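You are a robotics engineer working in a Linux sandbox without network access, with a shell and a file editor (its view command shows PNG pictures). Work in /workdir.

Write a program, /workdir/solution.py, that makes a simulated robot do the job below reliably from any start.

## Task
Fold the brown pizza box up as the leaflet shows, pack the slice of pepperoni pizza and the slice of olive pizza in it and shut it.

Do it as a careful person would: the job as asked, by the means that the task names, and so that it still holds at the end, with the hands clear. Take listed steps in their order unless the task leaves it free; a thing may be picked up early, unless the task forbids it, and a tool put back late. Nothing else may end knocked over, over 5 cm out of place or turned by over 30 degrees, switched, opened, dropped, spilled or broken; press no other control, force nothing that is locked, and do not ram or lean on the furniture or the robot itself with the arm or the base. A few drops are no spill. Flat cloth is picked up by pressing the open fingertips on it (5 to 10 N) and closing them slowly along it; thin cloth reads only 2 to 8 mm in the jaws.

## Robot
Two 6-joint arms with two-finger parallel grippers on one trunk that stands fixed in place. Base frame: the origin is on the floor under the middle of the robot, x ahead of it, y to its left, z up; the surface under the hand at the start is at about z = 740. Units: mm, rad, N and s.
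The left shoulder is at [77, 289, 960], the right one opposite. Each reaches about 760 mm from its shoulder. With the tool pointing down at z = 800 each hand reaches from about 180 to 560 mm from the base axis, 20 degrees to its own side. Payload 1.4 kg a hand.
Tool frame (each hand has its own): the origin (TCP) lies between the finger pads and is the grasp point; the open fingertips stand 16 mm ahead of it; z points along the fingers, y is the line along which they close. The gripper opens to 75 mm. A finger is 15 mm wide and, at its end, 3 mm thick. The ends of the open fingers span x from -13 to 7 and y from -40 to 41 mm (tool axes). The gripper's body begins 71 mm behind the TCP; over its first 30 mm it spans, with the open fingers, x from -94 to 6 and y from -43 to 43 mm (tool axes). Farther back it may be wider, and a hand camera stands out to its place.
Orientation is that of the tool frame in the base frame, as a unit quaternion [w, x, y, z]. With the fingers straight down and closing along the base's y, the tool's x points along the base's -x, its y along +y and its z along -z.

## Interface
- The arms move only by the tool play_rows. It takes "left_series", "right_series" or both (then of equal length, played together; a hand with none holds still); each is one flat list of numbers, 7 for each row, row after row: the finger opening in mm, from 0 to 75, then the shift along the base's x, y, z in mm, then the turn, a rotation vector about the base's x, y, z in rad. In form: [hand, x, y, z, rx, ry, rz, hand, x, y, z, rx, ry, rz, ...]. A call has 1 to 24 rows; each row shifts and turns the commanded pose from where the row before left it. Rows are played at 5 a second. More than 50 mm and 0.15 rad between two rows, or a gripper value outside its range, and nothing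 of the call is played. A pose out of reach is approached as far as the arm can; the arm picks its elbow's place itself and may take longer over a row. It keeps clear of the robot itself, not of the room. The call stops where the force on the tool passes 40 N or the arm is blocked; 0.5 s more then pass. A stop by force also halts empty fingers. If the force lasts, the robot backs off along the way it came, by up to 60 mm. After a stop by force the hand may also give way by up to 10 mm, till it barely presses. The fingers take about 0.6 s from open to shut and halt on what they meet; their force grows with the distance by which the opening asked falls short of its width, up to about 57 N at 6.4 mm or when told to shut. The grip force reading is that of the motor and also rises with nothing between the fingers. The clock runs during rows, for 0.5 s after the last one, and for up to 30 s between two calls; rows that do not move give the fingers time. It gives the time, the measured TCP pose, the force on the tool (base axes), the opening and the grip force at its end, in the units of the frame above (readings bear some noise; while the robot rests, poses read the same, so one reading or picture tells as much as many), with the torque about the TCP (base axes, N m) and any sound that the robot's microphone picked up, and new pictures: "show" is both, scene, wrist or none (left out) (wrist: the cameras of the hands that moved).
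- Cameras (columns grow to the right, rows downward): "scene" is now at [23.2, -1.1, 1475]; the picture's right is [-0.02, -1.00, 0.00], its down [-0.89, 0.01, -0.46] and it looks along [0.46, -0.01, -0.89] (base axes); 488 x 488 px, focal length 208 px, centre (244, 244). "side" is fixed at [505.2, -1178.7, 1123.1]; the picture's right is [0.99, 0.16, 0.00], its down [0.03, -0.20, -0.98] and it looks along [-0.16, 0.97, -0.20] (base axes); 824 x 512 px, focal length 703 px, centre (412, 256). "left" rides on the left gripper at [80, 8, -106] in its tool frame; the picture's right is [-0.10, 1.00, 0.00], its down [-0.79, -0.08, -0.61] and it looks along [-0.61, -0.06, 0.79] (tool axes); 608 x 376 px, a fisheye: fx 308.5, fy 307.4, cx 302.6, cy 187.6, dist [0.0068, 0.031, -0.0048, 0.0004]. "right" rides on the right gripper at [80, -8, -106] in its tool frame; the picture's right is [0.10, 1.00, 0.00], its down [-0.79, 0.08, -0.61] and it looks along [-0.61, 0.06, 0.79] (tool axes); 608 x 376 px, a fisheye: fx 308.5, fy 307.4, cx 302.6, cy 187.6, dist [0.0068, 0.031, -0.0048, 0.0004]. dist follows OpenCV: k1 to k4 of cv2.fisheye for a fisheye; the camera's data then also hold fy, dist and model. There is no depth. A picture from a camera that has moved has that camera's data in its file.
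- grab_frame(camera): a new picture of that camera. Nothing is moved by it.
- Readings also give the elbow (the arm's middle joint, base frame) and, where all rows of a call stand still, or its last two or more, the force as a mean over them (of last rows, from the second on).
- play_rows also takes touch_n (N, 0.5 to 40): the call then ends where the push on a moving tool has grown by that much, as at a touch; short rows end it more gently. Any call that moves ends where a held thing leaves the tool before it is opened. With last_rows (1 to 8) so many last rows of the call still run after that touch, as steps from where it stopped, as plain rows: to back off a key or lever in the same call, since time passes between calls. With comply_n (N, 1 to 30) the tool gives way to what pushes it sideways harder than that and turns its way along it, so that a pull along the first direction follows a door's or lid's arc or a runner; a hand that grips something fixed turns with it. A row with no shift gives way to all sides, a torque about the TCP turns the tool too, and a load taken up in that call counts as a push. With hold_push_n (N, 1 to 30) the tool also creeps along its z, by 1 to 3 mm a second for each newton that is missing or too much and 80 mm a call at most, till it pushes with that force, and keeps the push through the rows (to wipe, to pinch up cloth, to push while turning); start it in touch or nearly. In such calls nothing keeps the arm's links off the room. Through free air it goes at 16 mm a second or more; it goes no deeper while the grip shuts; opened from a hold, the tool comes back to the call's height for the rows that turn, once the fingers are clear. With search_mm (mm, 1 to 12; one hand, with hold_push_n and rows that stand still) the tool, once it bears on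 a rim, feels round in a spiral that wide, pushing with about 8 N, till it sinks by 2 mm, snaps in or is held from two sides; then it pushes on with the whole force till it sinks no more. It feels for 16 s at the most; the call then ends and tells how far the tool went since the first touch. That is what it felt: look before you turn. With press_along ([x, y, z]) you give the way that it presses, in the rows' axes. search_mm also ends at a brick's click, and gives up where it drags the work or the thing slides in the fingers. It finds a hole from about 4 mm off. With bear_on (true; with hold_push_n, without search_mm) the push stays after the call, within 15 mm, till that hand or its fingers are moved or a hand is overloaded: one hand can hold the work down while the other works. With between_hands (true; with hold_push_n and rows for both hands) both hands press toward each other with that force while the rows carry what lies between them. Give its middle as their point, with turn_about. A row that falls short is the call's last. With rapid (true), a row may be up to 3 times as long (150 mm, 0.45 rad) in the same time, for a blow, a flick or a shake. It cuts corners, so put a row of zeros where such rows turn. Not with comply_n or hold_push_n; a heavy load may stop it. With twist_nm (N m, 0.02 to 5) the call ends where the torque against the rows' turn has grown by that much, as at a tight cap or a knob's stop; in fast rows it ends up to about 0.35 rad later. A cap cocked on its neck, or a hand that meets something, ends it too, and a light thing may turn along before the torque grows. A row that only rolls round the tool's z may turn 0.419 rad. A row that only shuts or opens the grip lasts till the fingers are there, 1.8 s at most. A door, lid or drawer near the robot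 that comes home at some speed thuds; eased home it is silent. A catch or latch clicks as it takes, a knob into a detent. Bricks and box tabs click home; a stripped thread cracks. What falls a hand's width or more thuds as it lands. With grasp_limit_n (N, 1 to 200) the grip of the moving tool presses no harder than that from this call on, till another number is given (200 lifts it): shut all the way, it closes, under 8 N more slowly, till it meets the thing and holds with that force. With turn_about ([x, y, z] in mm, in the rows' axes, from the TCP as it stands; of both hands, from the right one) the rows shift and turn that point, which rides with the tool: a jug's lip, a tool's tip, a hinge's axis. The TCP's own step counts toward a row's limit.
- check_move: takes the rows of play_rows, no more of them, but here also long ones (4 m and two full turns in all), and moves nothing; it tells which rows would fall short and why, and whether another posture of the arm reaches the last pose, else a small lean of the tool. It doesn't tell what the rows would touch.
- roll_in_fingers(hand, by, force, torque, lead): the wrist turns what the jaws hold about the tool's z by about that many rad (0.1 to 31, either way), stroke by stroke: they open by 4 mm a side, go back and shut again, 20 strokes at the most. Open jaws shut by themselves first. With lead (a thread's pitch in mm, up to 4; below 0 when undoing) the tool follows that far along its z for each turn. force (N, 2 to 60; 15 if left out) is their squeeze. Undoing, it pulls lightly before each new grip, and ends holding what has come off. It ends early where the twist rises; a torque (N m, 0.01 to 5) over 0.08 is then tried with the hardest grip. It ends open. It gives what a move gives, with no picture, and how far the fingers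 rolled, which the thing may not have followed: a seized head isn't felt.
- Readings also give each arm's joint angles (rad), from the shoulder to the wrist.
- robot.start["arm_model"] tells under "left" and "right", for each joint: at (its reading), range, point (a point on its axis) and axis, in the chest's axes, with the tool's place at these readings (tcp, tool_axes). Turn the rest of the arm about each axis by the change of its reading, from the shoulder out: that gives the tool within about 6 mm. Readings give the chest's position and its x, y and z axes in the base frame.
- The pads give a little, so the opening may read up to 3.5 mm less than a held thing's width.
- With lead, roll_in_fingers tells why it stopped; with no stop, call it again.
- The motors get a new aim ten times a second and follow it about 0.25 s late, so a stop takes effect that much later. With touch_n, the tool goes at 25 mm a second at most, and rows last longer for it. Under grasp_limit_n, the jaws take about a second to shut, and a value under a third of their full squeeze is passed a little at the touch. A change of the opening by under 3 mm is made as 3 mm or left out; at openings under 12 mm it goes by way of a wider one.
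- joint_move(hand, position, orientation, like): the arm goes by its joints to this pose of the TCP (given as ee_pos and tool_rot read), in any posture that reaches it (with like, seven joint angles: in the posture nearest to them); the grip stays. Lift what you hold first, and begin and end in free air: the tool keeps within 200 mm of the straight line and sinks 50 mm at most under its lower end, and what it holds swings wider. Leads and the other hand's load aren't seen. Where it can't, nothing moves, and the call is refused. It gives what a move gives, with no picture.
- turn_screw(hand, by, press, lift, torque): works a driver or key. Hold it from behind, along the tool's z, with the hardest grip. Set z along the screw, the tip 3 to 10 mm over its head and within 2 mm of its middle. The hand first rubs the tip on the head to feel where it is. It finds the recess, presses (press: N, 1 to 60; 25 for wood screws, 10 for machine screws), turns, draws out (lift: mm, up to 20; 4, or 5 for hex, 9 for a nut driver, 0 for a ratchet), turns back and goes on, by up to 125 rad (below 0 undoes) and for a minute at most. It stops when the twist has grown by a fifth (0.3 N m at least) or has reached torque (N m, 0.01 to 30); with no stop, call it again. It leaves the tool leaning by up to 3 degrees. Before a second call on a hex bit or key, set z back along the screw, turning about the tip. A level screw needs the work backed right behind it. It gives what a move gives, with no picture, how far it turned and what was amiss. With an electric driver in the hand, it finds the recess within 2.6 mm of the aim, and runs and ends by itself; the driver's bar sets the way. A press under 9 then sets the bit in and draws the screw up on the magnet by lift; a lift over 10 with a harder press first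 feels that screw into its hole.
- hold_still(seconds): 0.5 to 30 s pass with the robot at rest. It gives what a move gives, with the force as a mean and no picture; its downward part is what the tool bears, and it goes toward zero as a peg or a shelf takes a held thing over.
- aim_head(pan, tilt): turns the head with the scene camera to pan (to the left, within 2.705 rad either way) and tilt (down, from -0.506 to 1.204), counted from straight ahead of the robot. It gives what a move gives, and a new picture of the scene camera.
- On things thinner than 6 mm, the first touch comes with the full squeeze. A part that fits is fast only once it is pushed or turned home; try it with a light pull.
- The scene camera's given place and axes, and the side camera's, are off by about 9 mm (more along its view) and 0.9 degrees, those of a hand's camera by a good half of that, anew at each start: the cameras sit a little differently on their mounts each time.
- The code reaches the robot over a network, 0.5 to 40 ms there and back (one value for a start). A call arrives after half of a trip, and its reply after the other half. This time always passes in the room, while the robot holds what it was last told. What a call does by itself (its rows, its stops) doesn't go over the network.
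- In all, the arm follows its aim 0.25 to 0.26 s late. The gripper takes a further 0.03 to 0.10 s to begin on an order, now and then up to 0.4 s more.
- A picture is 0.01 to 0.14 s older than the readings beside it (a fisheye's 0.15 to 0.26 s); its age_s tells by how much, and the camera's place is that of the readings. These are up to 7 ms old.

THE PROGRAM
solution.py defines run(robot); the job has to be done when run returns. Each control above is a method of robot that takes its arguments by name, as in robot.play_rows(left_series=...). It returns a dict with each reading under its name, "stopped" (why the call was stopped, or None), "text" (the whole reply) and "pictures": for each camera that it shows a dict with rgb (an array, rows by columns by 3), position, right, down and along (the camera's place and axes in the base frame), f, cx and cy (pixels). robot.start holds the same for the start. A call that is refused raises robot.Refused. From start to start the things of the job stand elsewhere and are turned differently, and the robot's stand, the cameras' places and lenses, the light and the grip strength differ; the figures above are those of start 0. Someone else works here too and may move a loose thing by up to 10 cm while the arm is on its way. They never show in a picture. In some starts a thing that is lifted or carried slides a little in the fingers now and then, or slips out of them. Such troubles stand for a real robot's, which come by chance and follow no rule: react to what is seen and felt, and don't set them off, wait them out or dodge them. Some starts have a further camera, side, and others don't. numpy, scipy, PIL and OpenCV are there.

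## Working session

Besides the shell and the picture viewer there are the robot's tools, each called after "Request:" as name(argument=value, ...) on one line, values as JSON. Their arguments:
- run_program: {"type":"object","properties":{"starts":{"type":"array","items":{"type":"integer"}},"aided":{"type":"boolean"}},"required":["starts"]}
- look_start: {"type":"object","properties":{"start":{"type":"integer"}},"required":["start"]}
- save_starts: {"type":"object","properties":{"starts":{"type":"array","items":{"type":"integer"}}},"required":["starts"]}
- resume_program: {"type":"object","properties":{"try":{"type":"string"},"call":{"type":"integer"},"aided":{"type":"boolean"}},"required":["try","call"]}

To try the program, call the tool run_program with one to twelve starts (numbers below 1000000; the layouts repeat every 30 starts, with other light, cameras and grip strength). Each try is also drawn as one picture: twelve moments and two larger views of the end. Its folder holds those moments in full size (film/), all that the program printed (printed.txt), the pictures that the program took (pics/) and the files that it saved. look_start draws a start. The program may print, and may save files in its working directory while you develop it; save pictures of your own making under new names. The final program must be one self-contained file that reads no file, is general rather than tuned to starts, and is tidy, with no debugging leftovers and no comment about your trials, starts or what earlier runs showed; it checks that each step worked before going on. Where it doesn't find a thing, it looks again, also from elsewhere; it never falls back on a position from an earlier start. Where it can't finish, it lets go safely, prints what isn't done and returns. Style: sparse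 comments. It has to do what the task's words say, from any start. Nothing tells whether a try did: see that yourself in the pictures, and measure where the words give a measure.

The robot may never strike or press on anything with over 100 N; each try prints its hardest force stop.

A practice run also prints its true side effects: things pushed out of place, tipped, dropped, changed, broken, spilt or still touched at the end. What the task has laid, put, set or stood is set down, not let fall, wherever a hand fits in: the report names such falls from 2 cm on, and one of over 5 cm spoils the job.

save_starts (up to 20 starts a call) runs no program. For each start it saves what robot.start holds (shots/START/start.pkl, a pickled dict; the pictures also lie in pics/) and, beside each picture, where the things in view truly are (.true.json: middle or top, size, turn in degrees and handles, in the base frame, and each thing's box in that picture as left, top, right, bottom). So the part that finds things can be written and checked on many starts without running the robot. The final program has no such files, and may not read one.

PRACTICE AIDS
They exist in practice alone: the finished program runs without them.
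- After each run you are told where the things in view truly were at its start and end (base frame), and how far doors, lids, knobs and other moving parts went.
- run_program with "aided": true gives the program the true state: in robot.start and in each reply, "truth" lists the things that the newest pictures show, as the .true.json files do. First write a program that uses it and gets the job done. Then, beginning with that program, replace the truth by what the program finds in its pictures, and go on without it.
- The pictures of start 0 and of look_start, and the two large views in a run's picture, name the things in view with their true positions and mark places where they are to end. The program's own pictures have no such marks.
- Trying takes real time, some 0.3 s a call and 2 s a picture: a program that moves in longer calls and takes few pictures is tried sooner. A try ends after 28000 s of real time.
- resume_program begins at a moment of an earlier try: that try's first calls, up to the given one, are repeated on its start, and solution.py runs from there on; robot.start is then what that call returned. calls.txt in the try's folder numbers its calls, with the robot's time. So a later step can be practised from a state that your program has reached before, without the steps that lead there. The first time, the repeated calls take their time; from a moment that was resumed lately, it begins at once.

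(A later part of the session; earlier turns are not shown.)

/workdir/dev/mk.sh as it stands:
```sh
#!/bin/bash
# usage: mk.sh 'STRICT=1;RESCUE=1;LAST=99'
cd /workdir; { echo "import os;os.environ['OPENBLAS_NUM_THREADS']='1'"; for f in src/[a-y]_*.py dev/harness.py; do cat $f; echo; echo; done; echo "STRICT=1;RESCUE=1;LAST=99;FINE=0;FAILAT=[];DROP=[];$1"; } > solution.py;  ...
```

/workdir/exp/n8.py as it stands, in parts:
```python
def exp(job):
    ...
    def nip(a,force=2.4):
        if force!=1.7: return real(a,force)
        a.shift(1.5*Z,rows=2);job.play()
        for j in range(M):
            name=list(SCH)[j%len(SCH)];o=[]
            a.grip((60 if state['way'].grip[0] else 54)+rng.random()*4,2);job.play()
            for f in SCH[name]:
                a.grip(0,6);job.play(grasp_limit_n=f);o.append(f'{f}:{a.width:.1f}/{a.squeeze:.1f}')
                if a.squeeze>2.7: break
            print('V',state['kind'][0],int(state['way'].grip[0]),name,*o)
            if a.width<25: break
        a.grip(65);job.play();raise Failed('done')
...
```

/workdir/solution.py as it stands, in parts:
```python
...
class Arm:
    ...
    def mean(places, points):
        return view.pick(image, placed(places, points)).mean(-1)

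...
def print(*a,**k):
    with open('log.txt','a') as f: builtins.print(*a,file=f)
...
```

```bash
cd /workdir && cp old/final4.py solution.py && cat > dev/gs.py <<'E'
import sys,glob,numpy as np
from collections import defaultdict
D=defaultdict(list)
for f in sorted(glob.glob(f'runs/{sys.argv[1]}_*/log.txt')):
    V=[l.split() for l in open(f) if l.startswith('V ')]
    for i,v in enumerate(V):
        w,g=map(float,v[-1].split(':')[1].split('/'));D[v[3],v[2]].append(g)
        if g>7.5: print(f[9:17],i,*v[1:])
edges=[0,1,2,2.7,4,5,6,7,8,9,11,99]
print(edges)
for k in sorted(D): print(k,len(D[k]),np.histogram(D[k],edges)[0],round(np.mean(D[k]),1))
E
python3 dev/gs.py 136; grep -h "^V" runs/136_start298/log.txt | cut -c3- | tr '\n' ';' | fold -w 220
```

```text
start253 0 p 180 A 1.7:40.0/16.7
start253 25 p 180 B 2.4:43.3/11.3
start253 26 p 180 C 3.2:41.2/15.1
start253 32 p 180 A 1.7:51.1/2.4 2.4:51.1/2.3 3.1:51.1/2.2 3.8:46.1/7.9
start253 56 o 0 A 1.7:45.4/2.0 2.4:45.4/1.4 3.1:40.0/8.2
start253 68 o 0 A 1.7:42.8/11.8
start253 74 o 0 C 3.2:36.7/13.3
start253 82 o 0 C 3.2:39.2/15.3
start253 87 o 0 D 4:37.1/19.0
start254 4 p 0 A 1.7:44.8/1.4 2.4:44.8/1.3 3.1:38.4/1.0 3.8:38.8/8.0
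start254 12 p 0 A 1.7:44.1/1.0 2.4:44.1/1.4 3.1:38.8/8.3
start254 21 p 0 B 2.4:39.5/20.1
start254 92 o 180 A 1.7:45.2/14.8
start257 56 o 180 A 1.7:50.8/1.9 2.4:50.8/1.9 3.1:50.8/1.5 3.8:43.2/8.8
start264 14 p 180 C 3.2:39.0/17.4
start264 22 p 180 C 3.2:44.2/18.0
start264 48 o 0 A 1.7:43.5/2.1 2.4:43.5/1.5 3.1:43.5/2.4 3.8:39.4/7.7
start264 61 o 0 B 2.4:37.8/16.3
start264 90 o 0 C 3.2:40.3/19.9
start274 4 p 180 A 1.7:48.8/2.3 2.4:48.8/1.7 3.1:42.9/8.1
start274 6 p 180 C 3.2:43.9/11.4
start274 11 p 180 D 4:44.9/17.1
start274 61 o 0 B 2.4:38.3/14.1
start274 70 o 0 C 3.2:42.6/17.6
start274 82 o 0 C 3.2:42.6/14.0
start275 45 p 180 B 2.4:47.5/8.2
start275 54 o 0 C 3.2:40.3/16.5
start275 64 o 0 A 1.7:41.1/1.2 2.4:41.1/2.0 3.1:35.5/7.8
start275 72 o 0 A 1.7:36.7/16.9
start275 74 o 0 C 3.2:33.8/15.8
start275 75 o 0 D 4:35.6/9.7
start298 56 o 0 A 1.7:43.3/1.5 2.4:42.9/1.5 3.1:32.0/16.4
start317 30 p 0 C 3.2:41.2/7.7
start317 31 p 0 D 4:42.2/7.9
start317 36 p 0 A 1.7:37.8/16.4
[0, 1, 2, 2.7, 4, 5, 6, 7, 8, 9, 11, 99]
('A', '0') 99 [ 0  1  7 28 28 13 13  2  3  0  4] 4.9
('A', '180') 84 [ 0  1  3 30 23 15  5  3  2  0  2] 4.7
('B', '0') 99 [ 1 23 17 30 18  6  1  0  0  0  3] 3.5
('B', '180') 84 [ 0 20 17 25 17  3  0  0  1  0  1] 3.1
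('C', '0') 99 [ 0  2  5 49 14 15  6  1  0  0  7] 4.8
('C', '180') 84 [ 0  3 13 40 11 12  1  0  0  0  4] 4.2
('D', '0') 99 [ 0  1  0 47 34 10  4  1  0  1  1] 4.3
('D', '180') 84 [ 0  0  5 50 21  3  4  0  0  0  1] 3.9
p 0 A 1.7:39.4/2.3 2.4:39.4/2.0 3.1:39.4/2.5 3.8:39.4/2.2;p 0 B 2.4:39.4/2.7;p 0 C 3.2:34.3/3.3;p 0 D 4:36.7/5.2;p 0 A 1.7:35.9/6.6;p 0 B 2.4:39.8/2.8;p 0 C 3.2:35.5/6.4;p 0 D 4:37.8/4.2;p 0 A 1.7:35.5/2.4 2.4:35.5/6.9;p
 0 B 2.4:39.0/2.4;p 0 C 3.2:36.7/5.8;p 0 D 4:38.2/4.5;p 0 A 1.7:35.5/2.7 2.4:35.5/2.6 3.1:35.5/2.4 3.8:35.5/2.9;p 0 B 2.4:37.1/1.3;p 0 C 3.2:35.5/3.0;p 0 D 4:35.5/3.5;p 0 A 1.7:33.1/6.6;p 0 B 2.4:35.9/3.6;p 0 C 3.2:36.7/
2.7;p 0 D 4:36.7/3.2;p 0 A 1.7:38.6/1.2 2.4:33.9/6.8;p 0 B 2.4:38.6/2.0;p 0 C 3.2:37.1/2.8;p 0 D 4:36.3/4.0;p 0 A 1.7:34.7/4.1;p 0 B 2.4:34.7/4.5;p 0 C 3.2:34.3/5.5;p 0 D 4:36.3/3.4;p 0 A 1.7:39.4/1.5 2.4:36.7/3.2;p 0 B 
2.4:39.0/1.4;p 0 C 3.2:35.1/5.1;p 0 D 4:37.1/3.4;p 0 A 1.7:36.3/4.6;p 0 B 2.4:36.3/4.5;p 0 C 3.2:38.2/3.1;p 0 D 4:37.4/4.3;p 0 A 1.7:33.9/4.4;p 0 B 2.4:36.3/1.8;p 0 C 3.2:33.1/5.8;p 0 D 4:33.1/6.6;p 0 A 1.7:35.9/3.1;p 0 
B 2.4:36.7/2.1;p 0 C 3.2:35.5/3.7;p 0 D 4:35.5/4.0;p 0 A 1.7:37.1/3.0;p 0 B 2.4:35.1/4.7;p 0 C 3.2:37.1/3.0;p 0 D 4:37.1/3.1;o 0 A 1.7:38.2/4.2;o 0 B 2.4:39.8/2.2;o 0 C 3.2:37.1/5.7;o 0 D 4:39.0/4.0;o 0 A 1.7:38.6/4.0;o 
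0 B 2.4:38.6/4.8;o 0 C 3.2:40.6/3.1;o 0 D 4:39.8/4.1;o 0 A 1.7:43.3/1.5 2.4:42.9/1.5 3.1:32.0/16.4;o 0 B 2.4:32.0/4.1;o 0 C 3.2:34.7/4.8;o 0 D 4:32.4/6.5;
```

```bash
cd /workdir && for r in 115 116 117 118 119 120 121; do f=$(ls -d runs/${r}_* | head -1); echo "== $r $(grep -E '^SOFT|SOFT =' $f/solution.py | head -1 | cut -c1-80)"; done; f=$(ls -d runs/119_* | head -1); grep -n "def take(" -A28 $f/solution.py | cut -c1-120; for d in runs/11[789]_* runs/120_*; do echo -n "$(basename $d): "; grep -E " nip:" $d/log.txt | sed -E 's/.* w([0-9.]+) g([0-9.]+).*/\1\/\2/' | tr '\n' ' '; echo; done | cut -c1-200
```

```text
== 115 SOFT = 3
== 116 SOFT = 3
== 117 SOFT = 3
== 118 SOFT = 3
== 119 SOFT = 3
== 120 SOFT = 1.8
== 121 SOFT = 1.8
2592:    def take(self, arm, way, kind, lie):
2593-        gape = 57 if lie.floor == CARD and not way.grip[0] else 65
2594-        for height in (32, 18):
2595-            self.move(arm, way.over(lie, height, gape), lie.place, step=10)
2596-            self.settle(arm, 2)
2597-            lie = self.sight(arm, kind, self.lies(lie.place))
2598-        self.move(arm, way.over(lie, 15, gape), lie.place)
2599-        self.move(arm, way.over(lie, 0, gape), lie.place, step=4)
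2600-        self.settle(arm, 2.5)
2601-        if arm.lag()[2] < 0:
2602-            arm.shift((arm.lag()[2] - 1) * Z, rows=3)
2603-        self.laid.discard(kind)
2604-        self.nip(arm)
2605-        # Fingertips that drag on the board stop short of the slice.
2606-        self.move(arm, way.over(lie, 4, 0), lie.place, rows=3)
2607-        self.nip(arm)
2608-        if arm.width < 20:
2609-            raise Failed("the fingers missed the slice")
2610-        arm.load = way, lie
2611-        self.move(arm, way.over(lie, 20, 0), lie.place, step=4)
2612-        self.check_hold(arm, way, kind, 5.5 + self.planner.caution / 2)
2613-
2614-    def ferry(self, arm, way, end):
2615-        """Carry a slice level and no higher than the walls ask for, so that it can't fall far."""
2616-        start, high = self.held(arm, way).place, way.pose(way.OVER_WALLS, 0)
2617-        for place in (start, *self.planner.passage(arm, high, start, end)):
2618-            self.move(arm, high, place, step=14 if place is start else 40)
2619-        self.play()
2620-        self.move(arm, high, end, step=40)
117_start212: 48.0/3.7 48.0/3.7 0.0/2.6 45.6/2.6 42.1/4.8 34.7/7.2 35.1/6.6 
117_start215: 34.6/7.0 34.8/7.5 0.0/11.5 34.9/3.0 34.9/2.9 48.4/2.3 48.4/2.1 0.0/24.6 48.6/2.2 48.6/2.3 48.5/2.2 44.7/4.7 44.7/4.8 
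117_start219: 36.4/5.6 36.4/5.3 48.3/2.4 48.3/2.8 48.3/2.8 44.5/6.0 44.5/5.9 0.0/14.0 
117_start223: 38.4/6.2 38.4/6.4 44.0/4.3 44.0/4.4 
117_start226: 44.9/3.4 44.9/2.9 42.2/1.5 38.8/4.1 38.4/3.1 38.4/2.4 39.8/3.4 39.8/2.8 
117_start228: 40.1/4.7 40.3/4.9 45.4/2.4 41.6/2.4 41.6/2.4 42.6/5.5 42.6/5.1 
117_start234: 41.9/2.4 41.9/3.4 45.1/3.7 45.1/4.8 
117_start235: 40.5/2.7 40.5/2.7 0.0/0.2 38.4/4.8 38.4/4.5 45.6/4.9 45.6/5.0 
117_start236: 45.3/1.5 41.4/2.0 0.0/33.6 35.7/7.8 39.0/2.6 41.1/5.4 41.1/4.9 
117_start237: 38.6/5.6 38.6/5.4 41.5/2.9 41.5/2.9 
117_start238: 42.8/3.7 42.7/2.9 42.7/2.4 0.4/0.0 45.5/3.6 45.5/3.4 0.0/45.6 48.8/3.0 48.8/3.6 0.0/6.3 42.3/3.1 42.1/2.0 0.0/18.2 40.9/3.8 40.9/4.0 49.5/1.9 43.9/7.6 
117_start239: 36.3/7.0 36.6/6.8 47.4/4.3 47.4/4.5 
118_start223: 37.2/6.0 37.2/6.0 0.2/0.1 15.2/6.3 15.2/6.3 41.4/5.0 41.4/5.3 43.2/6.8 43.6/6.2 0.0/40.3 47.6/3.2 47.6/3.5 
119_start240: 40.6/4.8 40.6/5.0 43.9/4.0 43.9/4.2 
119_start241: 42.7/2.8 42.6/3.1 43.3/5.0 43.3/4.7 
119_start242: 45.0/5.0 45.0/4.7 37.1/3.8 37.1/3.8 
119_start243: 40.6/1.9 40.6/2.0 48.3/1.8 44.5/5.8 
119_start244: 38.9/6.4 38.9/6.0 45.4/5.0 45.4/5.0 
119_start245: 40.1/2.9 40.1/3.2 48.2/3.5 48.2/3.6 
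119_start246: 42.3/5.1 42.3/5.2 47.9/3.9 47.9/3.9 
119_start247: 40.1/2.7 40.1/2.3 45.6/2.9 45.6/3.0 0.0/0.0 47.6/1.6 38.9/6.9 
119_start248: 39.1/1.9 35.7/5.0 35.7/5.3 38.6/3.6 38.6/3.1 38.6/3.4 39.5/3.1 39.5/3.2 39.5/2.8 32.3/6.6 32.3/7.2 32.3/6.7 38.6/2.6 35.0/3.1 34.8/2.5 42.2/3.0 39.5/3.2 0.0/13.1 40.3/4.3 40.3/3.6 35.3/6
119_start249: 42.6/2.3 38.6/6.6 48.1/2.9 48.1/3.1 
119_start250: 39.1/6.0 39.1/6.0 40.3/7.1 40.3/8.3 
119_start251: 39.2/5.5 39.2/6.0 44.1/5.1 44.1/5.5 
120_start251: 
```

```bash
cd /workdir && for s in 275 257; do grep -h "^[VT] o" runs/136_start$s/log.txt | cut -c5- | sed 's/^[0-9]* //' | tr '\n' ';' | fold -w 220; echo; done
```

```text
A 1.7:43.4/1.6 2.4:43.4/2.1 3.1:39.4/5.6;B 2.4:42.0/2.4;C 3.2:41.9/3.4;D 4:40.4/5.1;A 1.7:41.0/4.5;B 2.4:39.6/3.1;C 3.2:40.3/16.5;D 4:43.8/3.4;A 1.7:45.2/1.7 2.4:45.2/2.0 3.1:45.2/2.1 3.8:39.0/3.6;B 2.4:41.6/3.9;C 3.2:42
.4/3.6;D 4:43.4/3.0;0.0 8.0 0.0 done;A 1.7:38.6/3.0;B 2.4:38.4/3.2;C 3.2:39.0/2.8;D 4:38.9/2.7;A 1.7:41.1/1.2 2.4:41.1/2.0 3.1:35.5/7.8;B 2.4:41.9/2.2;C 3.2:39.0/2.9;D 4:39.1/4.9;A 1.7:43.3/1.6 2.4:39.0/4.2;B 2.4:43.3/1.
7;C 3.2:41.1/3.3;D 4:40.6/5.7;0.0 8.0 0.0 done;A 1.7:36.7/16.9;B 2.4:42.1/1.8;C 3.2:33.8/15.8;D 4:35.6/9.7;A 1.7:41.6/1.2 2.4:37.1/6.3;B 2.4:39.9/3.5;C 3.2:39.9/3.9;D 4:39.8/4.3;A 1.7:43.2/1.8 2.4:40.6/4.4;B 2.4:42.0/2.1
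;C 3.2:41.7/3.2;D 4:41.5/3.3;0.0 8.0 0.0 done;A 1.7:38.1/2.7 2.4:38.1/2.4 3.1:38.1/2.8;B 2.4:39.6/1.5;C 3.2:36.0/5.8;D 4:38.6/2.8;A 1.7:40.8/1.5 2.4:36.7/5.6;B 2.4:39.3/2.3;C 3.2:39.0/2.3;D 4:38.1/3.9;A 1.7:37.4/5.2;B 2.
4:38.7/4.2;C 3.2:39.3/3.6;D 4:40.2/3.1;0.0 8.0 0.0 done;
A 1.7:45.5/2.5 2.4:45.5/2.2 3.1:45.5/2.5 3.8:41.7/5.5;B 2.4:43.6/4.2;C 3.2:45.4/3.0;D 4:45.1/3.8;A 1.7:46.5/3.2;B 2.4:49.1/1.9;C 3.2:47.2/3.3;D 4:48.4/2.9;A 1.7:50.8/1.9 2.4:50.8/1.9 3.1:50.8/1.5 3.8:43.2/8.8;B 2.4:45.8/
4.7;C 3.2:48.4/2.2;D 4:48.1/2.8;180.0 8.0 0.0 done;A 1.7:41.9/4.1;B 2.4:44.5/1.9;C 3.2:43.3/3.1;D 4:44.9/3.0;A 1.7:43.7/3.8;B 2.4:44.2/3.7;C 3.2:45.5/3.7;D 4:45.8/4.1;A 1.7:46.1/3.7;B 2.4:46.7/3.8;C 3.2:48.4/2.9;D 4:48.0
/3.7;180.0 8.0 0.0 done;A 1.7:41.9/4.0;B 2.4:42.9/4.0;C 3.2:43.2/3.6;D 4:44.1/3.5;A 1.7:48.4/0.5 2.4:44.5/3.9;B 2.4:44.5/3.9;C 3.2:47.3/2.6;D 4:46.3/3.2;A 1.7:48.8/2.0 2.4:48.8/2.3 3.1:48.8/2.2 3.8:42.8/7.2;B 2.4:46.4/3.
2;C 3.2:48.1/3.0;D 4:48.1/3.3;180.0 8.0 0.0 done;A 1.7:41.5/2.5 2.4:41.5/2.1 3.1:41.5/2.8;B 2.4:38.9/5.4;C 3.2:41.6/2.9;D 4:42.2/2.5;A 1.7:44.6/1.2 2.4:40.7/4.8;B 2.4:43.2/2.3;C 3.2:43.8/2.1;D 4:42.8/3.2;A 1.7:47.1/1.1 2
.4:43.6/3.7;B 2.4:45.1/2.3;C 3.2:44.2/3.6;D 4:45.0/3.3;180.0 8.0 0.0 done;
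```

```bash
cd /workdir
sed -e "s/name=list(SCH)\[j%len(SCH)\]/name=state['kind'][0]/; s/a.grip((60 if state\['way'\].grip\[0\] else 54)+rng.random()\*4,2)/a.grip(63+rng.random()*4,5)/; s/a.grip(0,6)/a.grip(0,14)/" exp/n8.py > exp/n9.py && dev/mk.sh "STRICT=0;RESCUE=0;N=5;M=8;SCH=dict(p=(3.2,),o=(4.2,))
$(cat exp/n9.py)" && diff exp/n8.py exp/n9.py
```

```text
9,10c9,10
<             name=list(SCH)[j%len(SCH)];o=[]
<             a.grip((60 if state['way'].grip[0] else 54)+rng.random()*4,2);job.play()
---
>             name=state['kind'][0];o=[]
>             a.grip(63+rng.random()*4,5);job.play()
12c12
<                 a.grip(0,6);job.play(grasp_limit_n=f);o.append(f'{f}:{a.width:.1f}/{a.squeeze:.1f}')
---
>                 a.grip(0,14);job.play(grasp_limit_n=f);o.append(f'{f}:{a.width:.1f}/{a.squeeze:.1f}')
```

Request:
run_program(starts=[298,257,275,250,251,239,264,317], aided=true)

```text
start 298: the program ran to its end; ended at 837 s after 395 calls; force stops 0; side effects: pizza pepperoni broken; picture: runs/137_start298/film.png
truly, at the start (base frame, mm): brown pizza box middle [394.0, 239.0, 741.0], turned 26.0 degrees; slice of pepperoni pizza middle [422.0, -131.0, 761.0], turned -159.0 degrees; brown pizza box inside top [394.0, 241.0, 743.0], turned 26.0 degrees; slice of olive pizza middle [513.0, -75.0, 761.0], turned 23.0 degrees; brown pizza box left side middle [295.0, 191.0, 741.0], turned to 0.0 degrees (shut 90.0, open 0.0); brown pizza box left back ear middle [244.0, 294.0, 741.0], turned to 0.0 degrees (shut 90.0, open 0.0); brown pizza box back wall middle [344.0, 343.0, 741.0], turned to -0.0 degrees (shut 90.0, open 0.0); brown pizza box left front ear middle [346.0, 85.0, 741.0], turned to -0.0 degrees (shut 90.0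, open 0.0); brown pizza box front wall middle [445.0, 135.0, 741.0], turned to -0.0 degrees (shut 90.0, open 0.0); wooden serving board middle [468.0, -103.0, 746.0], turned -59.0 degrees; brown pizza box wall top middle [457.0, 110.0, 741.0], turned to -0.0 degrees (shut 90.0, open 0.0); brown pizza box right side middle [494.0, 288.0, 741.0], turned to -0.0 degrees (shut 90.0, open 0.0); brown pizza box inner wall middle [469.0, 86.0, 741.0], turned to 0.0 degrees (shut 90.0, open 0.0); brown pizza box right back ear middle [443.0, 391.0, 741.0], turned to 0.0 degrees (shut 90.0, open 0.0); brown pizza box right front ear middle [545.0, 182.0, 741.0], turned to -0.0 degrees (shut 90.0, open 0.0); brown pizza box left lid wing middle [203.0, 401.0, 741.0], turned to 0.0 degrees (shut 90.0, open 0.0)
truly, at the end (base frame, mm): brown pizza box middle [394.0, 239.0, 741.0], turned 26.0 degrees; slice of pepperoni pizza middle [414.0, -117.0, 761.0], turned -157.0 degrees; brown pizza box inside top [394.0, 241.0, 743.0], turned 26.0 degrees; slice of olive pizza middle [521.0, -91.0, 761.0], turned 28.0 degrees; brown pizza box lid flap middle [249.0, 538.0, 741.0], turned to 0.0 degrees (shut 90.0, open 0.0); brown pizza box lid middle [295.0, 442.0, 741.0], turned to -0.0 degrees (shut 90.0, open 0.0); brown pizza box left lid wing middle [203.0, 401.0, 741.0], turned to 0.0 degrees (shut 90.0, open 0.0); brown pizza box right lid wing middle [384.0, 489.0, 741.0], turned to 0.0 degrees (shut 90.0, open 0.0); brown pizza box back wall middle [344.0, 343.0, 741.0], turned to -0.0 degrees (shut 90.0, open 0.0); brown pizza box left back ear middle [244.0, 294.0, 741.0], turned to 0.0 degrees (shut 90.0, open 0.0); brown pizza box right back ear middle [443.0, 391.0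, 741.0], turned to 0.0 degrees (shut 90.0, open 0.0); brown pizza box left side middle [295.0, 191.0, 741.0], turned to 0.0 degrees (shut 90.0, open 0.0); brown pizza box right side middle [494.0, 288.0, 741.0], turned to -0.0 degrees (shut 90.0, open 0.0)
truly, parts that move: brown pizza box left side turns from 90 (shut) to 0 (open) degrees: 0 at the start, 0 to 0 on the way, 0 at the end; brown pizza box left back ear turns from 90 (shut) to 0 (open) degrees: 0 at the start, 0 to 0 on the way, 0 at the end; brown pizza box back wall turns from 90 (shut) to 0 (open) degrees: -0 at the start, -0 to -0 on the way, -0 at the end; brown pizza box left front ear turns from 90 (shut) to 0 (open) degrees: -0 at the start, -0 to -0 on the way, -0 at the end; brown pizza box front wall turns from 90 (shut) to 0 (open) degrees: -0 at the start, -0 to -0 on the way, -0 at the end; brown pizza box wall top turns from 90 (shut) to 0 (open) degrees: -0 at the start, -0 to -0 on the way, -0 at the end; brown pizza box right side turns from 90 (shut) to 0 (open) degrees: -0 at the start, -0 to -0 on the way, -0 at the end; brown pizza box inner wall turns from 90 (shut) to 0 (open) degrees: 0 at the start, 0 to 0 on the way, 0 at the end

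start 257: the program ran to its end; ended at 763 s after 354 calls; force stops 0; side effects: none; picture: runs/137_start257/film.png
truly, at the start (base frame, mm): brown pizza box middle [309.0, 186.0, 741.0], turned -5.0 degrees; slice of pepperoni pizza middle [401.0, -115.0, 761.0], turned 65.0 degrees; brown pizza box inside top [309.0, 188.0, 743.0], turned -5.0 degrees; slice of olive pizza middle [374.0, -219.0, 761.0], turned -113.0 degrees; brown pizza box right side middle [419.0, 176.0, 741.0], turned to 0.0 degrees (shut 90.0, open 0.0); brown pizza box front wall middle [299.0, 71.0, 741.0], turned to -0.0 degrees (shut 90.0, open 0.0); brown pizza box back wall middle [319.0, 301.0, 741.0], turned to -0.0 degrees (shut 90.0, open 0.0); brown pizza box right front ear middle [409.0, 60.0, 741.0], turned to -0.0 degrees (shut 90.0, open 0.0); brown pizza box right back ear middle [429.0, 291.0, 741.0], turned to 0.0 degrees (shut 90.0, open 0.0); brown pizza box wall top middle [297.0, 43.0, 741.0], turned to -0.0 degrees (shut 90.0, open 0.0); brown pizza box left side middle [199.0, 196.0, 741.0], turned to 0.0 degrees (shut 90.0, open 0.0); brown pizza box inner wall middle [294.0, 17.0, 741.0], turned to 0.0 degrees (shut 90.0, open 0.0); brown pizza box left front ear middle [189.0, 79.0, 741.0], turned to -0.0 degrees (shut 90.0, open 0.0); brown pizza box left back ear middle [209.0, 310.0, 741.0], turned to 0.0 degrees (shut 90.0, open 0.0); brown pizza box lid middle [329.0, 411.0, 741.0], turned to 0.0 degrees (shut 90.0, open 0.0); brown pizza box right lid wing middle [429.0, 406.0, 741.0], turned to 0.0 degrees (shut 90.0, open 0.0)
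truly, at the end (base frame, mm): brown pizza box middle [309.0, 186.0, 741.0], turned -5.0 degrees; slice of pepperoni pizza middle [407.0, -127.0, 761.0], turned 63.0 degrees; brown pizza box inside top [309.0, 188.0, 743.0], turned -5.0 degrees; slice of olive pizza middle [337.0, -213.0, 761.0], turned -114.0 degrees; brown pizza box left lid wing middle [229.0, 423.0, 741.0], turned to 0.0 degrees (shut 90.0, open 0.0); brown pizza box lid flap middle [338.0, 517.0, 741.0], turned to 0.0 degrees (shut 90.0, open 0.0); brown pizza box lid middle [329.0, 411.0, 741.0], turned to 0.0 degrees (shut 90.0, open 0.0); brown pizza box left back ear middle [209.0, 310.0, 741.0], turned to 0.0 degrees (shut 90.0, open 0.0); brown pizza box back wall middle [319.0, 301.0, 741.0], turned to -0.0 degrees (shut 90.0, open 0.0); brown pizza box right lid wing middle [429.0, 406.0, 741.0], turned to 0.0 degrees (shut 90.0, open 0.0); brown pizza box right back ear middle [429.0, 291.0, 741.0], turned to 0.0 degrees (shut 90.0, open 0.0); brown pizza box left side middle [199.0, 196.0, 741.0], turned to 0.0 degrees (shut 90.0, open 0.0); wooden serving board middle [388.0, -167.0, 746.0], turned 164.0 degrees; brown pizza box right side middle [419.0, 176.0, 741.0], turned to 0.0 degrees (shut 90.0, open 0.0)
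truly, parts that move: brown pizza box right side turns from 90 (shut) to 0 (open) degrees: 0 at the start, 0 to 0 on the way, 0 at the end; brown pizza box front wall turns from 90 (shut) to 0 (open) degrees: -0 at the start, -0 to -0 on the way, -0 at the end; brown pizza box back wall turns from 90 (shut) to 0 (open) degrees: -0 at the start, -0 to -0 on the way, -0 at the end; brown pizza box right front ear turns from 90 (shut) to 0 (open) degrees: -0 at the start, -0 to -0 on the way, -0 at the end; brown pizza box right back ear turns from 90 (shut) to 0 (open) degrees: 0 at the start, 0 to 0 on the way, 0 at the end; brown pizza box wall top turns from 90 (shut) to 0 (open) degrees: -0 at the start, -0 to -0 on the way, -0 at the end; brown pizza box left side turns from 90 (shut) to 0 (open) degrees: 0 at the start, 0 to 0 on the way, 0 at the end; brown pizza box inner wall turns from 90 (shut) to 0 (open) degrees: 0 at the start, 0 to 0 on the way, 0 at the end

start 275: the program ran to its end; ended at 760 s after 356 calls; force stops 0; side effects: none; picture: runs/137_start275/film.png
truly, at the start (base frame, mm): brown pizza box middle [442.0, 63.0, 741.0], turned -17.0 degrees; slice of pepperoni pizza middle [369.0, -365.0, 761.0], turned -105.0 degrees; brown pizza box inside top [443.0, 64.0, 743.0], turned -17.0 degrees; slice of olive pizza middle [377.0, -258.0, 761.0], turned 77.0 degrees; brown pizza box left lid wing middle [413.0, 312.0, 741.0], turned to 0.0 degrees (shut 90.0, open 0.0); wooden serving board middle [373.0, -312.0, 746.0], turned -5.0 degrees; brown pizza box left back ear middle [371.0, 205.0, 741.0], turned to 0.0 degrees (shut 90.0, open 0.0); brown pizza box lid flap middle [540.0, 380.0, 741.0], turned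 to 0.0 degrees (shut 90.0, open 0.0); brown pizza box lid middle [509.0, 279.0, 741.0], turned to 0.0 degrees (shut 90.0, open 0.0); brown pizza box inner wall middle [393.0, -100.0, 741.0], turned to 0.0 degrees (shut 90.0, open 0.0); brown pizza box wall top middle [400.0, -74.0, 741.0], turned to -0.0 degrees (shut 90.0, open 0.0); brown pizza box front wall middle [409.0, -48.0, 741.0], turned to -0.0 degrees (shut 90.0, open 0.0); brown pizza box back wall middle [476.0, 173.0, 741.0], turned to -0.0 degrees (shut 90.0, open 0.0); brown pizza box left front ear middle [302.0, -17.0, 741.0], turned to -0.0 degrees (shut 90.0, open 0.0); brown pizza box left side middle [337.0, 95.0, 741.0], turned to 0.0 degrees (shut 90.0, open 0.0); brown pizza box right front ear middle [514.0, -82.0, 741.0], turned to -0.0 degrees (shut 90.0, open 0.0)
truly, at the end (base frame, mm): brown pizza box middle [442.0, 63.0, 741.0], turned -17.0 degrees; slice of pepperoni pizza middle [333.0, -360.0, 761.0], turned -104.0 degrees; brown pizza box inside top [443.0, 64.0, 743.0], turned -17.0 degrees; slice of olive pizza middle [395.0, -261.0, 761.0], turned 83.0 degrees; wooden serving board middle [373.0, -311.0, 746.0], turned -5.0 degrees; brown pizza box left lid wing middle [413.0, 312.0, 741.0], turned to 0.0 degrees (shut 90.0, open 0.0); brown pizza box left back ear middle [371.0, 205.0, 741.0], turned to 0.0 degrees (shut 90.0, open 0.0); brown pizza box lid flap middle [540.0, 380.0, 741.0], turned to 0.0 degrees (shut 90.0, open 0.0); brown pizza box lid middle [509.0, 279.0, 741.0], turned to 0.0 degrees (shut 90.0, open 0.0)
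truly, parts that move: brown pizza box left lid wing turns from 90 (shut) to 0 (open) degrees: 0 at the start, 0 to 0 on the way, 0 at the end; brown pizza box left back ear turns from 90 (shut) to 0 (open) degrees: 0 at the start, 0 to 0 on the way, 0 at the end; brown pizza box lid flap turns from 90 (shut) to 0 (open) degrees: 0 at the start, 0 to 0 on the way, 0 at the end; brown pizza box lid turns from 90 (shut) to 0 (open) degrees: 0 at the start, 0 to 0 on the way, 0 at the end; brown pizza box inner wall turns from 90 (shut) to 0 (open) degrees: 0 at the start, 0 to 0 on the way, 0 at the end; brown pizza box wall top turns from 90 (shut) to 0 (open) degrees: -0 at the start, -0 to -0 on the way, -0 at the end; brown pizza box front wall turns from 90 (shut) to 0 (open) degrees: -0 at the start, -0 to -0 on the way, -0 at the end; brown pizza box back wall turns from 90 (shut) to 0 (open) degrees: -0 at the start, -0 to -0 on the way, -0 at the end

start 250: the program ran to its end; ended at 771 s after 355 calls; force stops 0; side effects: pizza pepperoni broken; picture: runs/137_start250/film.png
truly, at the start (base frame, mm): brown pizza box middle [375.0, 157.0, 741.0], turned -15.0 degrees; slice of pepperoni pizza middle [563.0, -224.0, 761.0], turned -75.0 degrees; brown pizza box inside top [375.0, 159.0, 743.0], turned -15.0 degrees; slice of olive pizza middle [517.0, -128.0, 761.0], turned 107.0 degrees; brown pizza box left side middle [268.0, 187.0, 741.0], turned to 0.0 degrees (shut 90.0, open 0.0); brown pizza box back wall middle [405.0, 269.0, 741.0], turned to -0.0 degrees (shut 90.0, open 0.0); brown pizza box front wall middle [344.0, 46.0, 741.0], turned to -0.0 degrees (shut 90.0, open 0.0); brown pizza box right side middle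 [481.0, 128.0, 741.0], turned to 0.0 degrees (shut 90.0, open 0.0); brown pizza box left back ear middle [299.0, 298.0, 741.0], turned to 0.0 degrees (shut 90.0, open 0.0); brown pizza box wall top middle [336.0, 19.0, 741.0], turned to -0.0 degrees (shut 90.0, open 0.0); brown pizza box left front ear middle [237.0, 73.0, 741.0], turned to -0.0 degrees (shut 90.0, open 0.0); brown pizza box right back ear middle [512.0, 239.0, 741.0], turned to 0.0 degrees (shut 90.0, open 0.0); brown pizza box inner wall middle [329.0, -7.0, 741.0], turned to 0.0 degrees (shut 90.0, open 0.0); brown pizza box right front ear middle [450.0, 14.0, 741.0], turned to -0.0 degrees (shut 90.0, open 0.0); brown pizza box lid middle [435.0, 375.0, 741.0], turned to 0.0 degrees (shut 90.0, open 0.0); brown pizza box left lid wing middle [339.0, 405.0, 741.0], turned to 0.0 degrees (shut 90.0, open 0.0)
truly, at the end (base frame, mm): brown pizza box middle [375.0, 157.0, 741.0], turned -15.0 degrees; slice of pepperoni pizza middle [530.0, -236.0, 761.0], turned -74.0 degrees; brown pizza box inside top [375.0, 159.0, 743.0], turned -15.0 degrees; slice of olive pizza middle [531.0, -119.0, 761.0], turned 109.0 degrees; brown pizza box left lid wing middle [339.0, 405.0, 741.0], turned to 0.0 degrees (shut 90.0, open 0.0); brown pizza box left back ear middle [299.0, 298.0, 741.0], turned to 0.0 degrees (shut 90.0, open 0.0); brown pizza box lid middle [435.0, 375.0, 741.0], turned to 0.0 degrees (shut 90.0, open 0.0); brown pizza box lid flap middle [463.0, 477.0, 741.0], turned to 0.0 degrees (shut 90.0, open 0.0); brown pizza box back wall middle [405.0, 269.0, 741.0], turned to -0.0 degrees (shut 90.0, open 0.0); brown pizza box left side middle [268.0, 187.0, 741.0], turned to 0.0 degrees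 (shut 90.0, open 0.0); brown pizza box right lid wing middle [533.0, 351.0, 741.0], turned to 0.0 degrees (shut 90.0, open 0.0); brown pizza box right back ear middle [512.0, 239.0, 741.0], turned to 0.0 degrees (shut 90.0, open 0.0)
truly, parts that move: brown pizza box left side turns from 90 (shut) to 0 (open) degrees: 0 at the start, 0 to 0 on the way, 0 at the end; brown pizza box back wall turns from 90 (shut) to 0 (open) degrees: -0 at the start, -0 to -0 on the way, -0 at the end; brown pizza box front wall turns from 90 (shut) to 0 (open) degrees: -0 at the start, -0 to -0 on the way, -0 at the end; brown pizza box right side turns from 90 (shut) to 0 (open) degrees: 0 at the start, 0 to 0 on the way, 0 at the end; brown pizza box left back ear turns from 90 (shut) to 0 (open) degrees: 0 at the start, 0 to 0 on the way, 0 at the end; brown pizza box wall top turns from 90 (shut) to 0 (open) degrees: -0 at the start, -0 to -0 on the way, -0 at the end; brown pizza box left front ear turns from 90 (shut) to 0 (open) degrees: -0 at the start, -0 to -0 on the way, -0 at the end; brown pizza box right back ear turns from 90 (shut) to 0 (open) degrees: 0 at the start, 0 to 0 on the way, 0 at the end

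start 251: the program ran to its end; ended at 759 s after 367 calls; force stops 0; side effects: none; picture: runs/137_start251/film.png
truly, at the start (base frame, mm): brown pizza box middle [357.0, 203.0, 741.0], turned -28.0 degrees; slice of pepperoni pizza middle [405.0, -140.0, 761.0], turned 128.0 degrees; brown pizza box inside top [358.0, 204.0, 743.0], turned -28.0 degrees; slice of olive pizza middle [486.0, -210.0, 761.0], turned -50.0 degrees; brown pizza box front wall middle [302.0, 101.0, 741.0], turned to -0.0 degrees (shut 90.0, open 0.0); brown pizza box left front ear middle [204.0, 152.0, 741.0], turned to -0.0 degrees (shut 90.0, open 0.0); brown pizza box left side middle [260.0, 256.0, 741.0], turned to 0.0 degrees (shut 90.0, open 0.0); brown pizza box wall top middle [289.0, 77.0, 741.0], turned to -0.0 degrees (shut 90.0, open 0.0); brown pizza box inner wall middle [276.0, 53.0, 741.0], turned to 0.0 degrees (shut 90.0, open 0.0); brown pizza box right front ear middle [398.0, 47.0, 741.0], turned to -0.0 degrees (shut 90.0, open 0.0); brown pizza box right side middle [454.0, 150.0, 741.0], turned to 0.0 degrees (shut 90.0, open 0.0); brown pizza box back wall middle [412.0, 305.0, 741.0], turned to -0.0 degrees (shut 90.0, open 0.0); brown pizza box left back ear middle [315.0, 357.0, 741.0], turned to 0.0 degrees (shut 90.0, open 0.0); brown pizza box right back ear middle [509.0, 252.0, 741.0], turned to 0.0 degrees (shut 90.0, open 0.0); brown pizza box lid middle [465.0, 402.0, 741.0], turned to 0.0 degrees (shut 90.0, open 0.0); brown pizza box left lid wing middle [378.0, 453.0, 741.0], turned to 0.0 degrees (shut 90.0, open 0.0)
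truly, at the end (base frame, mm): brown pizza box middle [357.0, 203.0, 741.0], turned -28.0 degrees; slice of pepperoni pizza middle [414.0, -129.0, 761.0], turned 128.0 degrees; brown pizza box inside top [358.0, 204.0, 743.0], turned -28.0 degrees; slice of olive pizza middle [463.0, -232.0, 761.0], turned -45.0 degrees; brown pizza box left lid wing middle [378.0, 453.0, 741.0], turned to 0.0 degrees (shut 90.0, open 0.0); brown pizza box left back ear middle [315.0, 357.0, 741.0], turned to 0.0 degrees (shut 90.0, open 0.0); brown pizza box left side middle [260.0, 256.0, 741.0], turned to 0.0 degrees (shut 90.0, open 0.0); brown pizza box lid middle [465.0, 402.0, 741.0], turned to 0.0 degrees (shut 90.0, open 0.0); brown pizza box back wall middle [412.0, 305.0, 741.0], turned to -0.0 degrees (shut 90.0, open 0.0); brown pizza box lid flap middle [515.0, 495.0, 741.0], turned to 0.0 degrees (shut 90.0, open 0.0); brown pizza box left front ear middle [204.0, 152.0, 741.0], turned to -0.0 degrees (shut 90.0, open 0.0); brown pizza box right lid wing middle [555.0, 357.0, 741.0], turned to 0.0 degrees (shut 90.0, open 0.0); brown pizza box right back ear middle [509.0, 252.0, 741.0], turned to 0.0 degrees (shut 90.0, open 0.0)
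truly, parts that move: brown pizza box front wall turns from 90 (shut) to 0 (open) degrees: -0 at the start, -0 to -0 on the way, -0 at the end; brown pizza box left front ear turns from 90 (shut) to 0 (open) degrees: -0 at the start, -0 to -0 on the way, -0 at the end; brown pizza box left side turns from 90 (shut) to 0 (open) degrees: 0 at the start, 0 to 0 on the way, 0 at the end; brown pizza box wall top turns from 90 (shut) to 0 (open) degrees: -0 at the start, -0 to -0 on the way, -0 at the end; brown pizza box inner wall turns from 90 (shut) to 0 (open) degrees: 0 at the start, 0 to 0 on the way, 0 at the end; brown pizza box right front ear turns from 90 (shut) to 0 (open) degrees: -0 at the start, -0 to -0 on the way, -0 at the end; brown pizza box right side turns from 90 (shut) to 0 (open) degrees: 0 at the start, 0 to 0 on the way, 0 at the end; brown pizza box back wall turns from 90 (shut) to 0 (open) degrees: -0 at the start, -0 to -0 on the way, -0 at the end

start 239: the program ran to its end; ended at 786 s after 372 calls; force stops 0; side effects: none; picture: runs/137_start239/film.png
truly, at the start (base frame, mm): brown pizza box middle [416.0, 128.0, 741.0], turned 34.0 degrees; slice of pepperoni pizza middle [379.0, -212.0, 761.0], turned 155.0 degrees; brown pizza box inside top [415.0, 129.0, 743.0], turned 34.0 degrees; slice of olive pizza middle [482.0, -239.0, 761.0], turned -23.0 degrees; brown pizza box left side middle [324.0, 66.0, 741.0], turned to 0.0 degrees (shut 90.0, open 0.0); brown pizza box left back ear middle [260.0, 161.0, 741.0], turned to 0.0 degrees (shut 90.0, open 0.0); brown pizza box back wall middle [351.0, 224.0, 741.0], turned to -0.0 degrees (shut 90.0, open 0.0); brown pizza box left front ear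 middle [391.0, -31.0, 741.0], turned to -0.0 degrees (shut 90.0, open 0.0); brown pizza box front wall middle [481.0, 32.0, 741.0], turned to -0.0 degrees (shut 90.0, open 0.0); brown pizza box left lid wing middle [204.0, 261.0, 741.0], turned to 0.0 degrees (shut 90.0, open 0.0); brown pizza box wall top middle [496.0, 10.0, 741.0], turned to -0.0 degrees (shut 90.0, open 0.0); brown pizza box right side middle [507.0, 190.0, 741.0], turned to 0.0 degrees (shut 90.0, open 0.0); brown pizza box lid middle [289.0, 315.0, 741.0], turned to 0.0 degrees (shut 90.0, open 0.0); brown pizza box right back ear middle [442.0, 285.0, 741.0], turned to 0.0 degrees (shut 90.0, open 0.0); brown pizza box inner wall middle [512.0, -13.0, 741.0], turned to 0.0 degrees (shut 90.0, open 0.0); brown pizza box right front ear middle [573.0, 93.0, 741.0], turned to -0.0 degrees (shut 90.0, open 0.0)
truly, at the end (base frame, mm): brown pizza box middle [416.0, 128.0, 741.0], turned 34.0 degrees; slice of pepperoni pizza middle [387.0, -196.0, 761.0], turned 148.0 degrees; brown pizza box inside top [415.0, 129.0, 743.0], turned 34.0 degrees; slice of olive pizza middle [469.0, -268.0, 761.0], turned -15.0 degrees; brown pizza box lid flap middle [229.0, 403.0, 741.0], turned to 0.0 degrees (shut 90.0, open 0.0); brown pizza box right lid wing middle [370.0, 374.0, 741.0], turned to 0.0 degrees (shut 90.0, open 0.0); brown pizza box lid middle [289.0, 315.0, 741.0], turned to 0.0 degrees (shut 90.0, open 0.0); brown pizza box left lid wing middle [204.0, 261.0, 741.0], turned to 0.0 degrees (shut 90.0, open 0.0); brown pizza box back wall middle [351.0, 224.0, 741.0], turned to -0.0 degrees (shut 90.0, open 0.0); brown pizza box right back ear middle [442.0, 285.0, 741.0], turned to 0.0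 degrees (shut 90.0, open 0.0); brown pizza box left back ear middle [260.0, 161.0, 741.0], turned to 0.0 degrees (shut 90.0, open 0.0); wooden serving board middle [431.0, -225.0, 746.0], turned -105.0 degrees
truly, parts that move: brown pizza box left side turns from 90 (shut) to 0 (open) degrees: 0 at the start, 0 to 0 on the way, 0 at the end; brown pizza box left back ear turns from 90 (shut) to 0 (open) degrees: 0 at the start, 0 to 0 on the way, 0 at the end; brown pizza box back wall turns from 90 (shut) to 0 (open) degrees: -0 at the start, -0 to -0 on the way, -0 at the end; brown pizza box left front ear turns from 90 (shut) to 0 (open) degrees: -0 at the start, -0 to -0 on the way, -0 at the end; brown pizza box front wall turns from 90 (shut) to 0 (open) degrees: -0 at the start, -0 to -0 on the way, -0 at the end; brown pizza box left lid wing turns from 90 (shut) to 0 (open) degrees: 0 at the start, 0 to 0 on the way, 0 at the end; brown pizza box wall top turns from 90 (shut) to 0 (open) degrees: -0 at the start, -0 to -0 on the way, -0 at the end; brown pizza box right side turns from 90 (shut) to 0 (open) degrees: 0 at the start, 0 to 0 on the way, 0 at the end

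start 264: the program ran to its end; ended at 782 s after 378 calls; force stops 0; side effects: none; picture: runs/137_start264/film.png
truly, at the start (base frame, mm): brown pizza box middle [340.0, 199.0, 741.0], turned 7.0 degrees; slice of pepperoni pizza middle [507.0, -149.0, 761.0], turned -82.0 degrees; brown pizza box inside top [339.0, 201.0, 743.0], turned 7.0 degrees; slice of olive pizza middle [472.0, -48.0, 761.0], turned 100.0 degrees; brown pizza box right side middle [449.0, 213.0, 741.0], turned to 0.0 degrees (shut 90.0, open 0.0); brown pizza box front wall middle [353.0, 85.0, 741.0], turned to -0.0 degrees (shut 90.0, open 0.0); brown pizza box left side middle [230.0, 186.0, 741.0], turned to 0.0 degrees (shut 90.0, open 0.0); brown pizza box back wall middle [326.0, 314.0, 741.0], turned to -0.0 degrees (shut 90.0, open 0.0); brown pizza box wall top middle [357.0, 57.0, 741.0], turned to -0.0 degrees (shut 90.0, open 0.0); brown pizza box right front ear middle [463.0, 96.0, 741.0], turned to -0.0 degrees (shut 90.0, open 0.0); brown pizza box left front ear middle [244.0, 70.0, 741.0], turned to -0.0 degrees (shut 90.0, open 0.0); brown pizza box right back ear middle [436.0, 327.0, 741.0], turned to 0.0 degrees (shut 90.0, open 0.0); brown pizza box inner wall middle [360.0, 31.0, 741.0], turned to 0.0 degrees (shut 90.0, open 0.0); brown pizza box left back ear middle [216.0, 301.0, 741.0], turned to 0.0 degrees (shut 90.0, open 0.0); brown pizza box lid middle [313.0, 424.0, 741.0], turned to 0.0 degrees (shut 90.0, open 0.0); brown pizza box right lid wing middle [412.0, 439.0, 741.0], turned to 0.0 degrees (shut 90.0, open 0.0)
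truly, at the end (base frame, mm): brown pizza box middle [340.0, 199.0, 741.0], turned 7.0 degrees; slice of pepperoni pizza middle [475.0, -157.0, 761.0], turned -80.0 degrees; brown pizza box inside top [339.0, 201.0, 743.0], turned 7.0 degrees; slice of olive pizza middle [490.0, -38.0, 761.0], turned 106.0 degrees; brown pizza box left lid wing middle [212.0, 415.0, 741.0], turned to 0.0 degrees (shut 90.0, open 0.0); brown pizza box lid flap middle [300.0, 529.0, 741.0], turned to 0.0 degrees (shut 90.0, open 0.0); brown pizza box lid middle [313.0, 424.0, 741.0], turned to 0.0 degrees (shut 90.0, open 0.0); brown pizza box left back ear middle [216.0, 301.0, 741.0], turned to 0.0 degrees (shut 90.0, open 0.0); brown pizza box right lid wing middle [412.0, 439.0, 741.0], turned to 0.0 degrees (shut 90.0, open 0.0); brown pizza box back wall middle [326.0, 314.0, 741.0], turned to -0.0 degrees (shut 90.0, open 0.0); brown pizza box right back ear middle [436.0, 327.0, 741.0], turned to 0.0 degrees (shut 90.0, open 0.0); brown pizza box left side middle [230.0, 186.0, 741.0], turned to 0.0 degrees (shut 90.0, open 0.0); brown pizza box right side middle [449.0, 213.0, 741.0], turned to 0.0 degrees (shut 90.0, open 0.0)
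truly, parts that move: brown pizza box right side turns from 90 (shut) to 0 (open) degrees: 0 at the start, 0 to 0 on the way, 0 at the end; brown pizza box front wall turns from 90 (shut) to 0 (open) degrees: -0 at the start, -0 to -0 on the way, -0 at the end; brown pizza box left side turns from 90 (shut) to 0 (open) degrees: 0 at the start, 0 to 0 on the way, 0 at the end; brown pizza box back wall turns from 90 (shut) to 0 (open) degrees: -0 at the start, -0 to -0 on the way, -0 at the end; brown pizza box wall top turns from 90 (shut) to 0 (open) degrees: -0 at the start, -0 to -0 on the way, -0 at the end; brown pizza box right front ear turns from 90 (shut) to 0 (open) degrees: -0 at the start, -0 to -0 on the way, -0 at the end; brown pizza box left front ear turns from 90 (shut) to 0 (open) degrees: -0 at the start, -0 to -0 on the way, -0 at the end; brown pizza box right back ear turns from 90 (shut) to 0 (open) degrees: 0 at the start, 0 to 0 on the way, 0 at the end

start 317: the program ran to its end; ended at 778 s after 373 calls; force stops 0; side effects: none; picture: runs/137_start317/film.png
truly, at the start (base frame, mm): brown pizza box middle [309.0, 186.0, 741.0], turned -5.0 degrees; slice of pepperoni pizza middle [401.0, -115.0, 761.0], turned 65.0 degrees; brown pizza box inside top [309.0, 188.0, 743.0], turned -5.0 degrees; slice of olive pizza middle [374.0, -219.0, 761.0], turned -113.0 degrees; brown pizza box right side middle [419.0, 176.0, 741.0], turned to 0.0 degrees (shut 90.0, open 0.0); brown pizza box back wall middle [319.0, 301.0, 741.0], turned to -0.0 degrees (shut 90.0, open 0.0); brown pizza box right back ear middle [429.0, 291.0, 741.0], turned to 0.0 degrees (shut 90.0, open 0.0); brown pizza box left side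 middle [199.0, 196.0, 741.0], turned to 0.0 degrees (shut 90.0, open 0.0); brown pizza box front wall middle [299.0, 71.0, 741.0], turned to -0.0 degrees (shut 90.0, open 0.0); brown pizza box left back ear middle [209.0, 310.0, 741.0], turned to 0.0 degrees (shut 90.0, open 0.0); brown pizza box right front ear middle [409.0, 60.0, 741.0], turned to -0.0 degrees (shut 90.0, open 0.0); brown pizza box wall top middle [297.0, 43.0, 741.0], turned to -0.0 degrees (shut 90.0, open 0.0); brown pizza box inner wall middle [294.0, 17.0, 741.0], turned to 0.0 degrees (shut 90.0, open 0.0); brown pizza box left front ear middle [189.0, 79.0, 741.0], turned to -0.0 degrees (shut 90.0, open 0.0); brown pizza box lid middle [329.0, 411.0, 741.0], turned to 0.0 degrees (shut 90.0, open 0.0); brown pizza box right lid wing middle [429.0, 406.0, 741.0], turned to 0.0 degrees (shut 90.0, open 0.0)
truly, at the end (base frame, mm): brown pizza box middle [309.0, 186.0, 741.0], turned -5.0 degrees; slice of pepperoni pizza middle [420.0, -117.0, 761.0], turned 65.0 degrees; brown pizza box inside top [309.0, 188.0, 743.0], turned -5.0 degrees; slice of olive pizza middle [339.0, -213.0, 761.0], turned -111.0 degrees; brown pizza box left lid wing middle [229.0, 423.0, 741.0], turned to 0.0 degrees (shut 90.0, open 0.0); brown pizza box lid flap middle [338.0, 517.0, 741.0], turned to 0.0 degrees (shut 90.0, open 0.0); brown pizza box lid middle [329.0, 411.0, 741.0], turned to 0.0 degrees (shut 90.0, open 0.0); brown pizza box left back ear middle [209.0, 310.0, 741.0], turned to 0.0 degrees (shut 90.0, open 0.0); brown pizza box back wall middle [319.0, 301.0, 741.0], turned to -0.0 degrees (shut 90.0, open 0.0); brown pizza box right lid wing middle [429.0, 406.0, 741.0], turned to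 0.0 degrees (shut 90.0, open 0.0); brown pizza box right back ear middle [429.0, 291.0, 741.0], turned to 0.0 degrees (shut 90.0, open 0.0); brown pizza box left side middle [199.0, 196.0, 741.0], turned to 0.0 degrees (shut 90.0, open 0.0); wooden serving board middle [388.0, -167.0, 746.0], turned 165.0 degrees; brown pizza box right side middle [419.0, 176.0, 741.0], turned to 0.0 degrees (shut 90.0, open 0.0)
truly, parts that move: brown pizza box right side turns from 90 (shut) to 0 (open) degrees: 0 at the start, 0 to 0 on the way, 0 at the end; brown pizza box back wall turns from 90 (shut) to 0 (open) degrees: -0 at the start, -0 to -0 on the way, -0 at the end; brown pizza box right back ear turns from 90 (shut) to 0 (open) degrees: 0 at the start, 0 to 0 on the way, 0 at the end; brown pizza box left side turns from 90 (shut) to 0 (open) degrees: 0 at the start, 0 to 0 on the way, 0 at the end; brown pizza box front wall turns from 90 (shut) to 0 (open) degrees: -0 at the start, -0 to -0 on the way, -0 at the end; brown pizza box left back ear turns from 90 (shut) to 0 (open) degrees: 0 at the start, 0 to 0 on the way, 0 at the end; brown pizza box right front ear turns from 90 (shut) to 0 (open) degrees: -0 at the start, -0 to -0 on the way, -0 at the end; brown pizza box wall top turns from 90 (shut) to 0 (open) degrees: -0 at the start, -0 to -0 on the way, -0 at the end
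```

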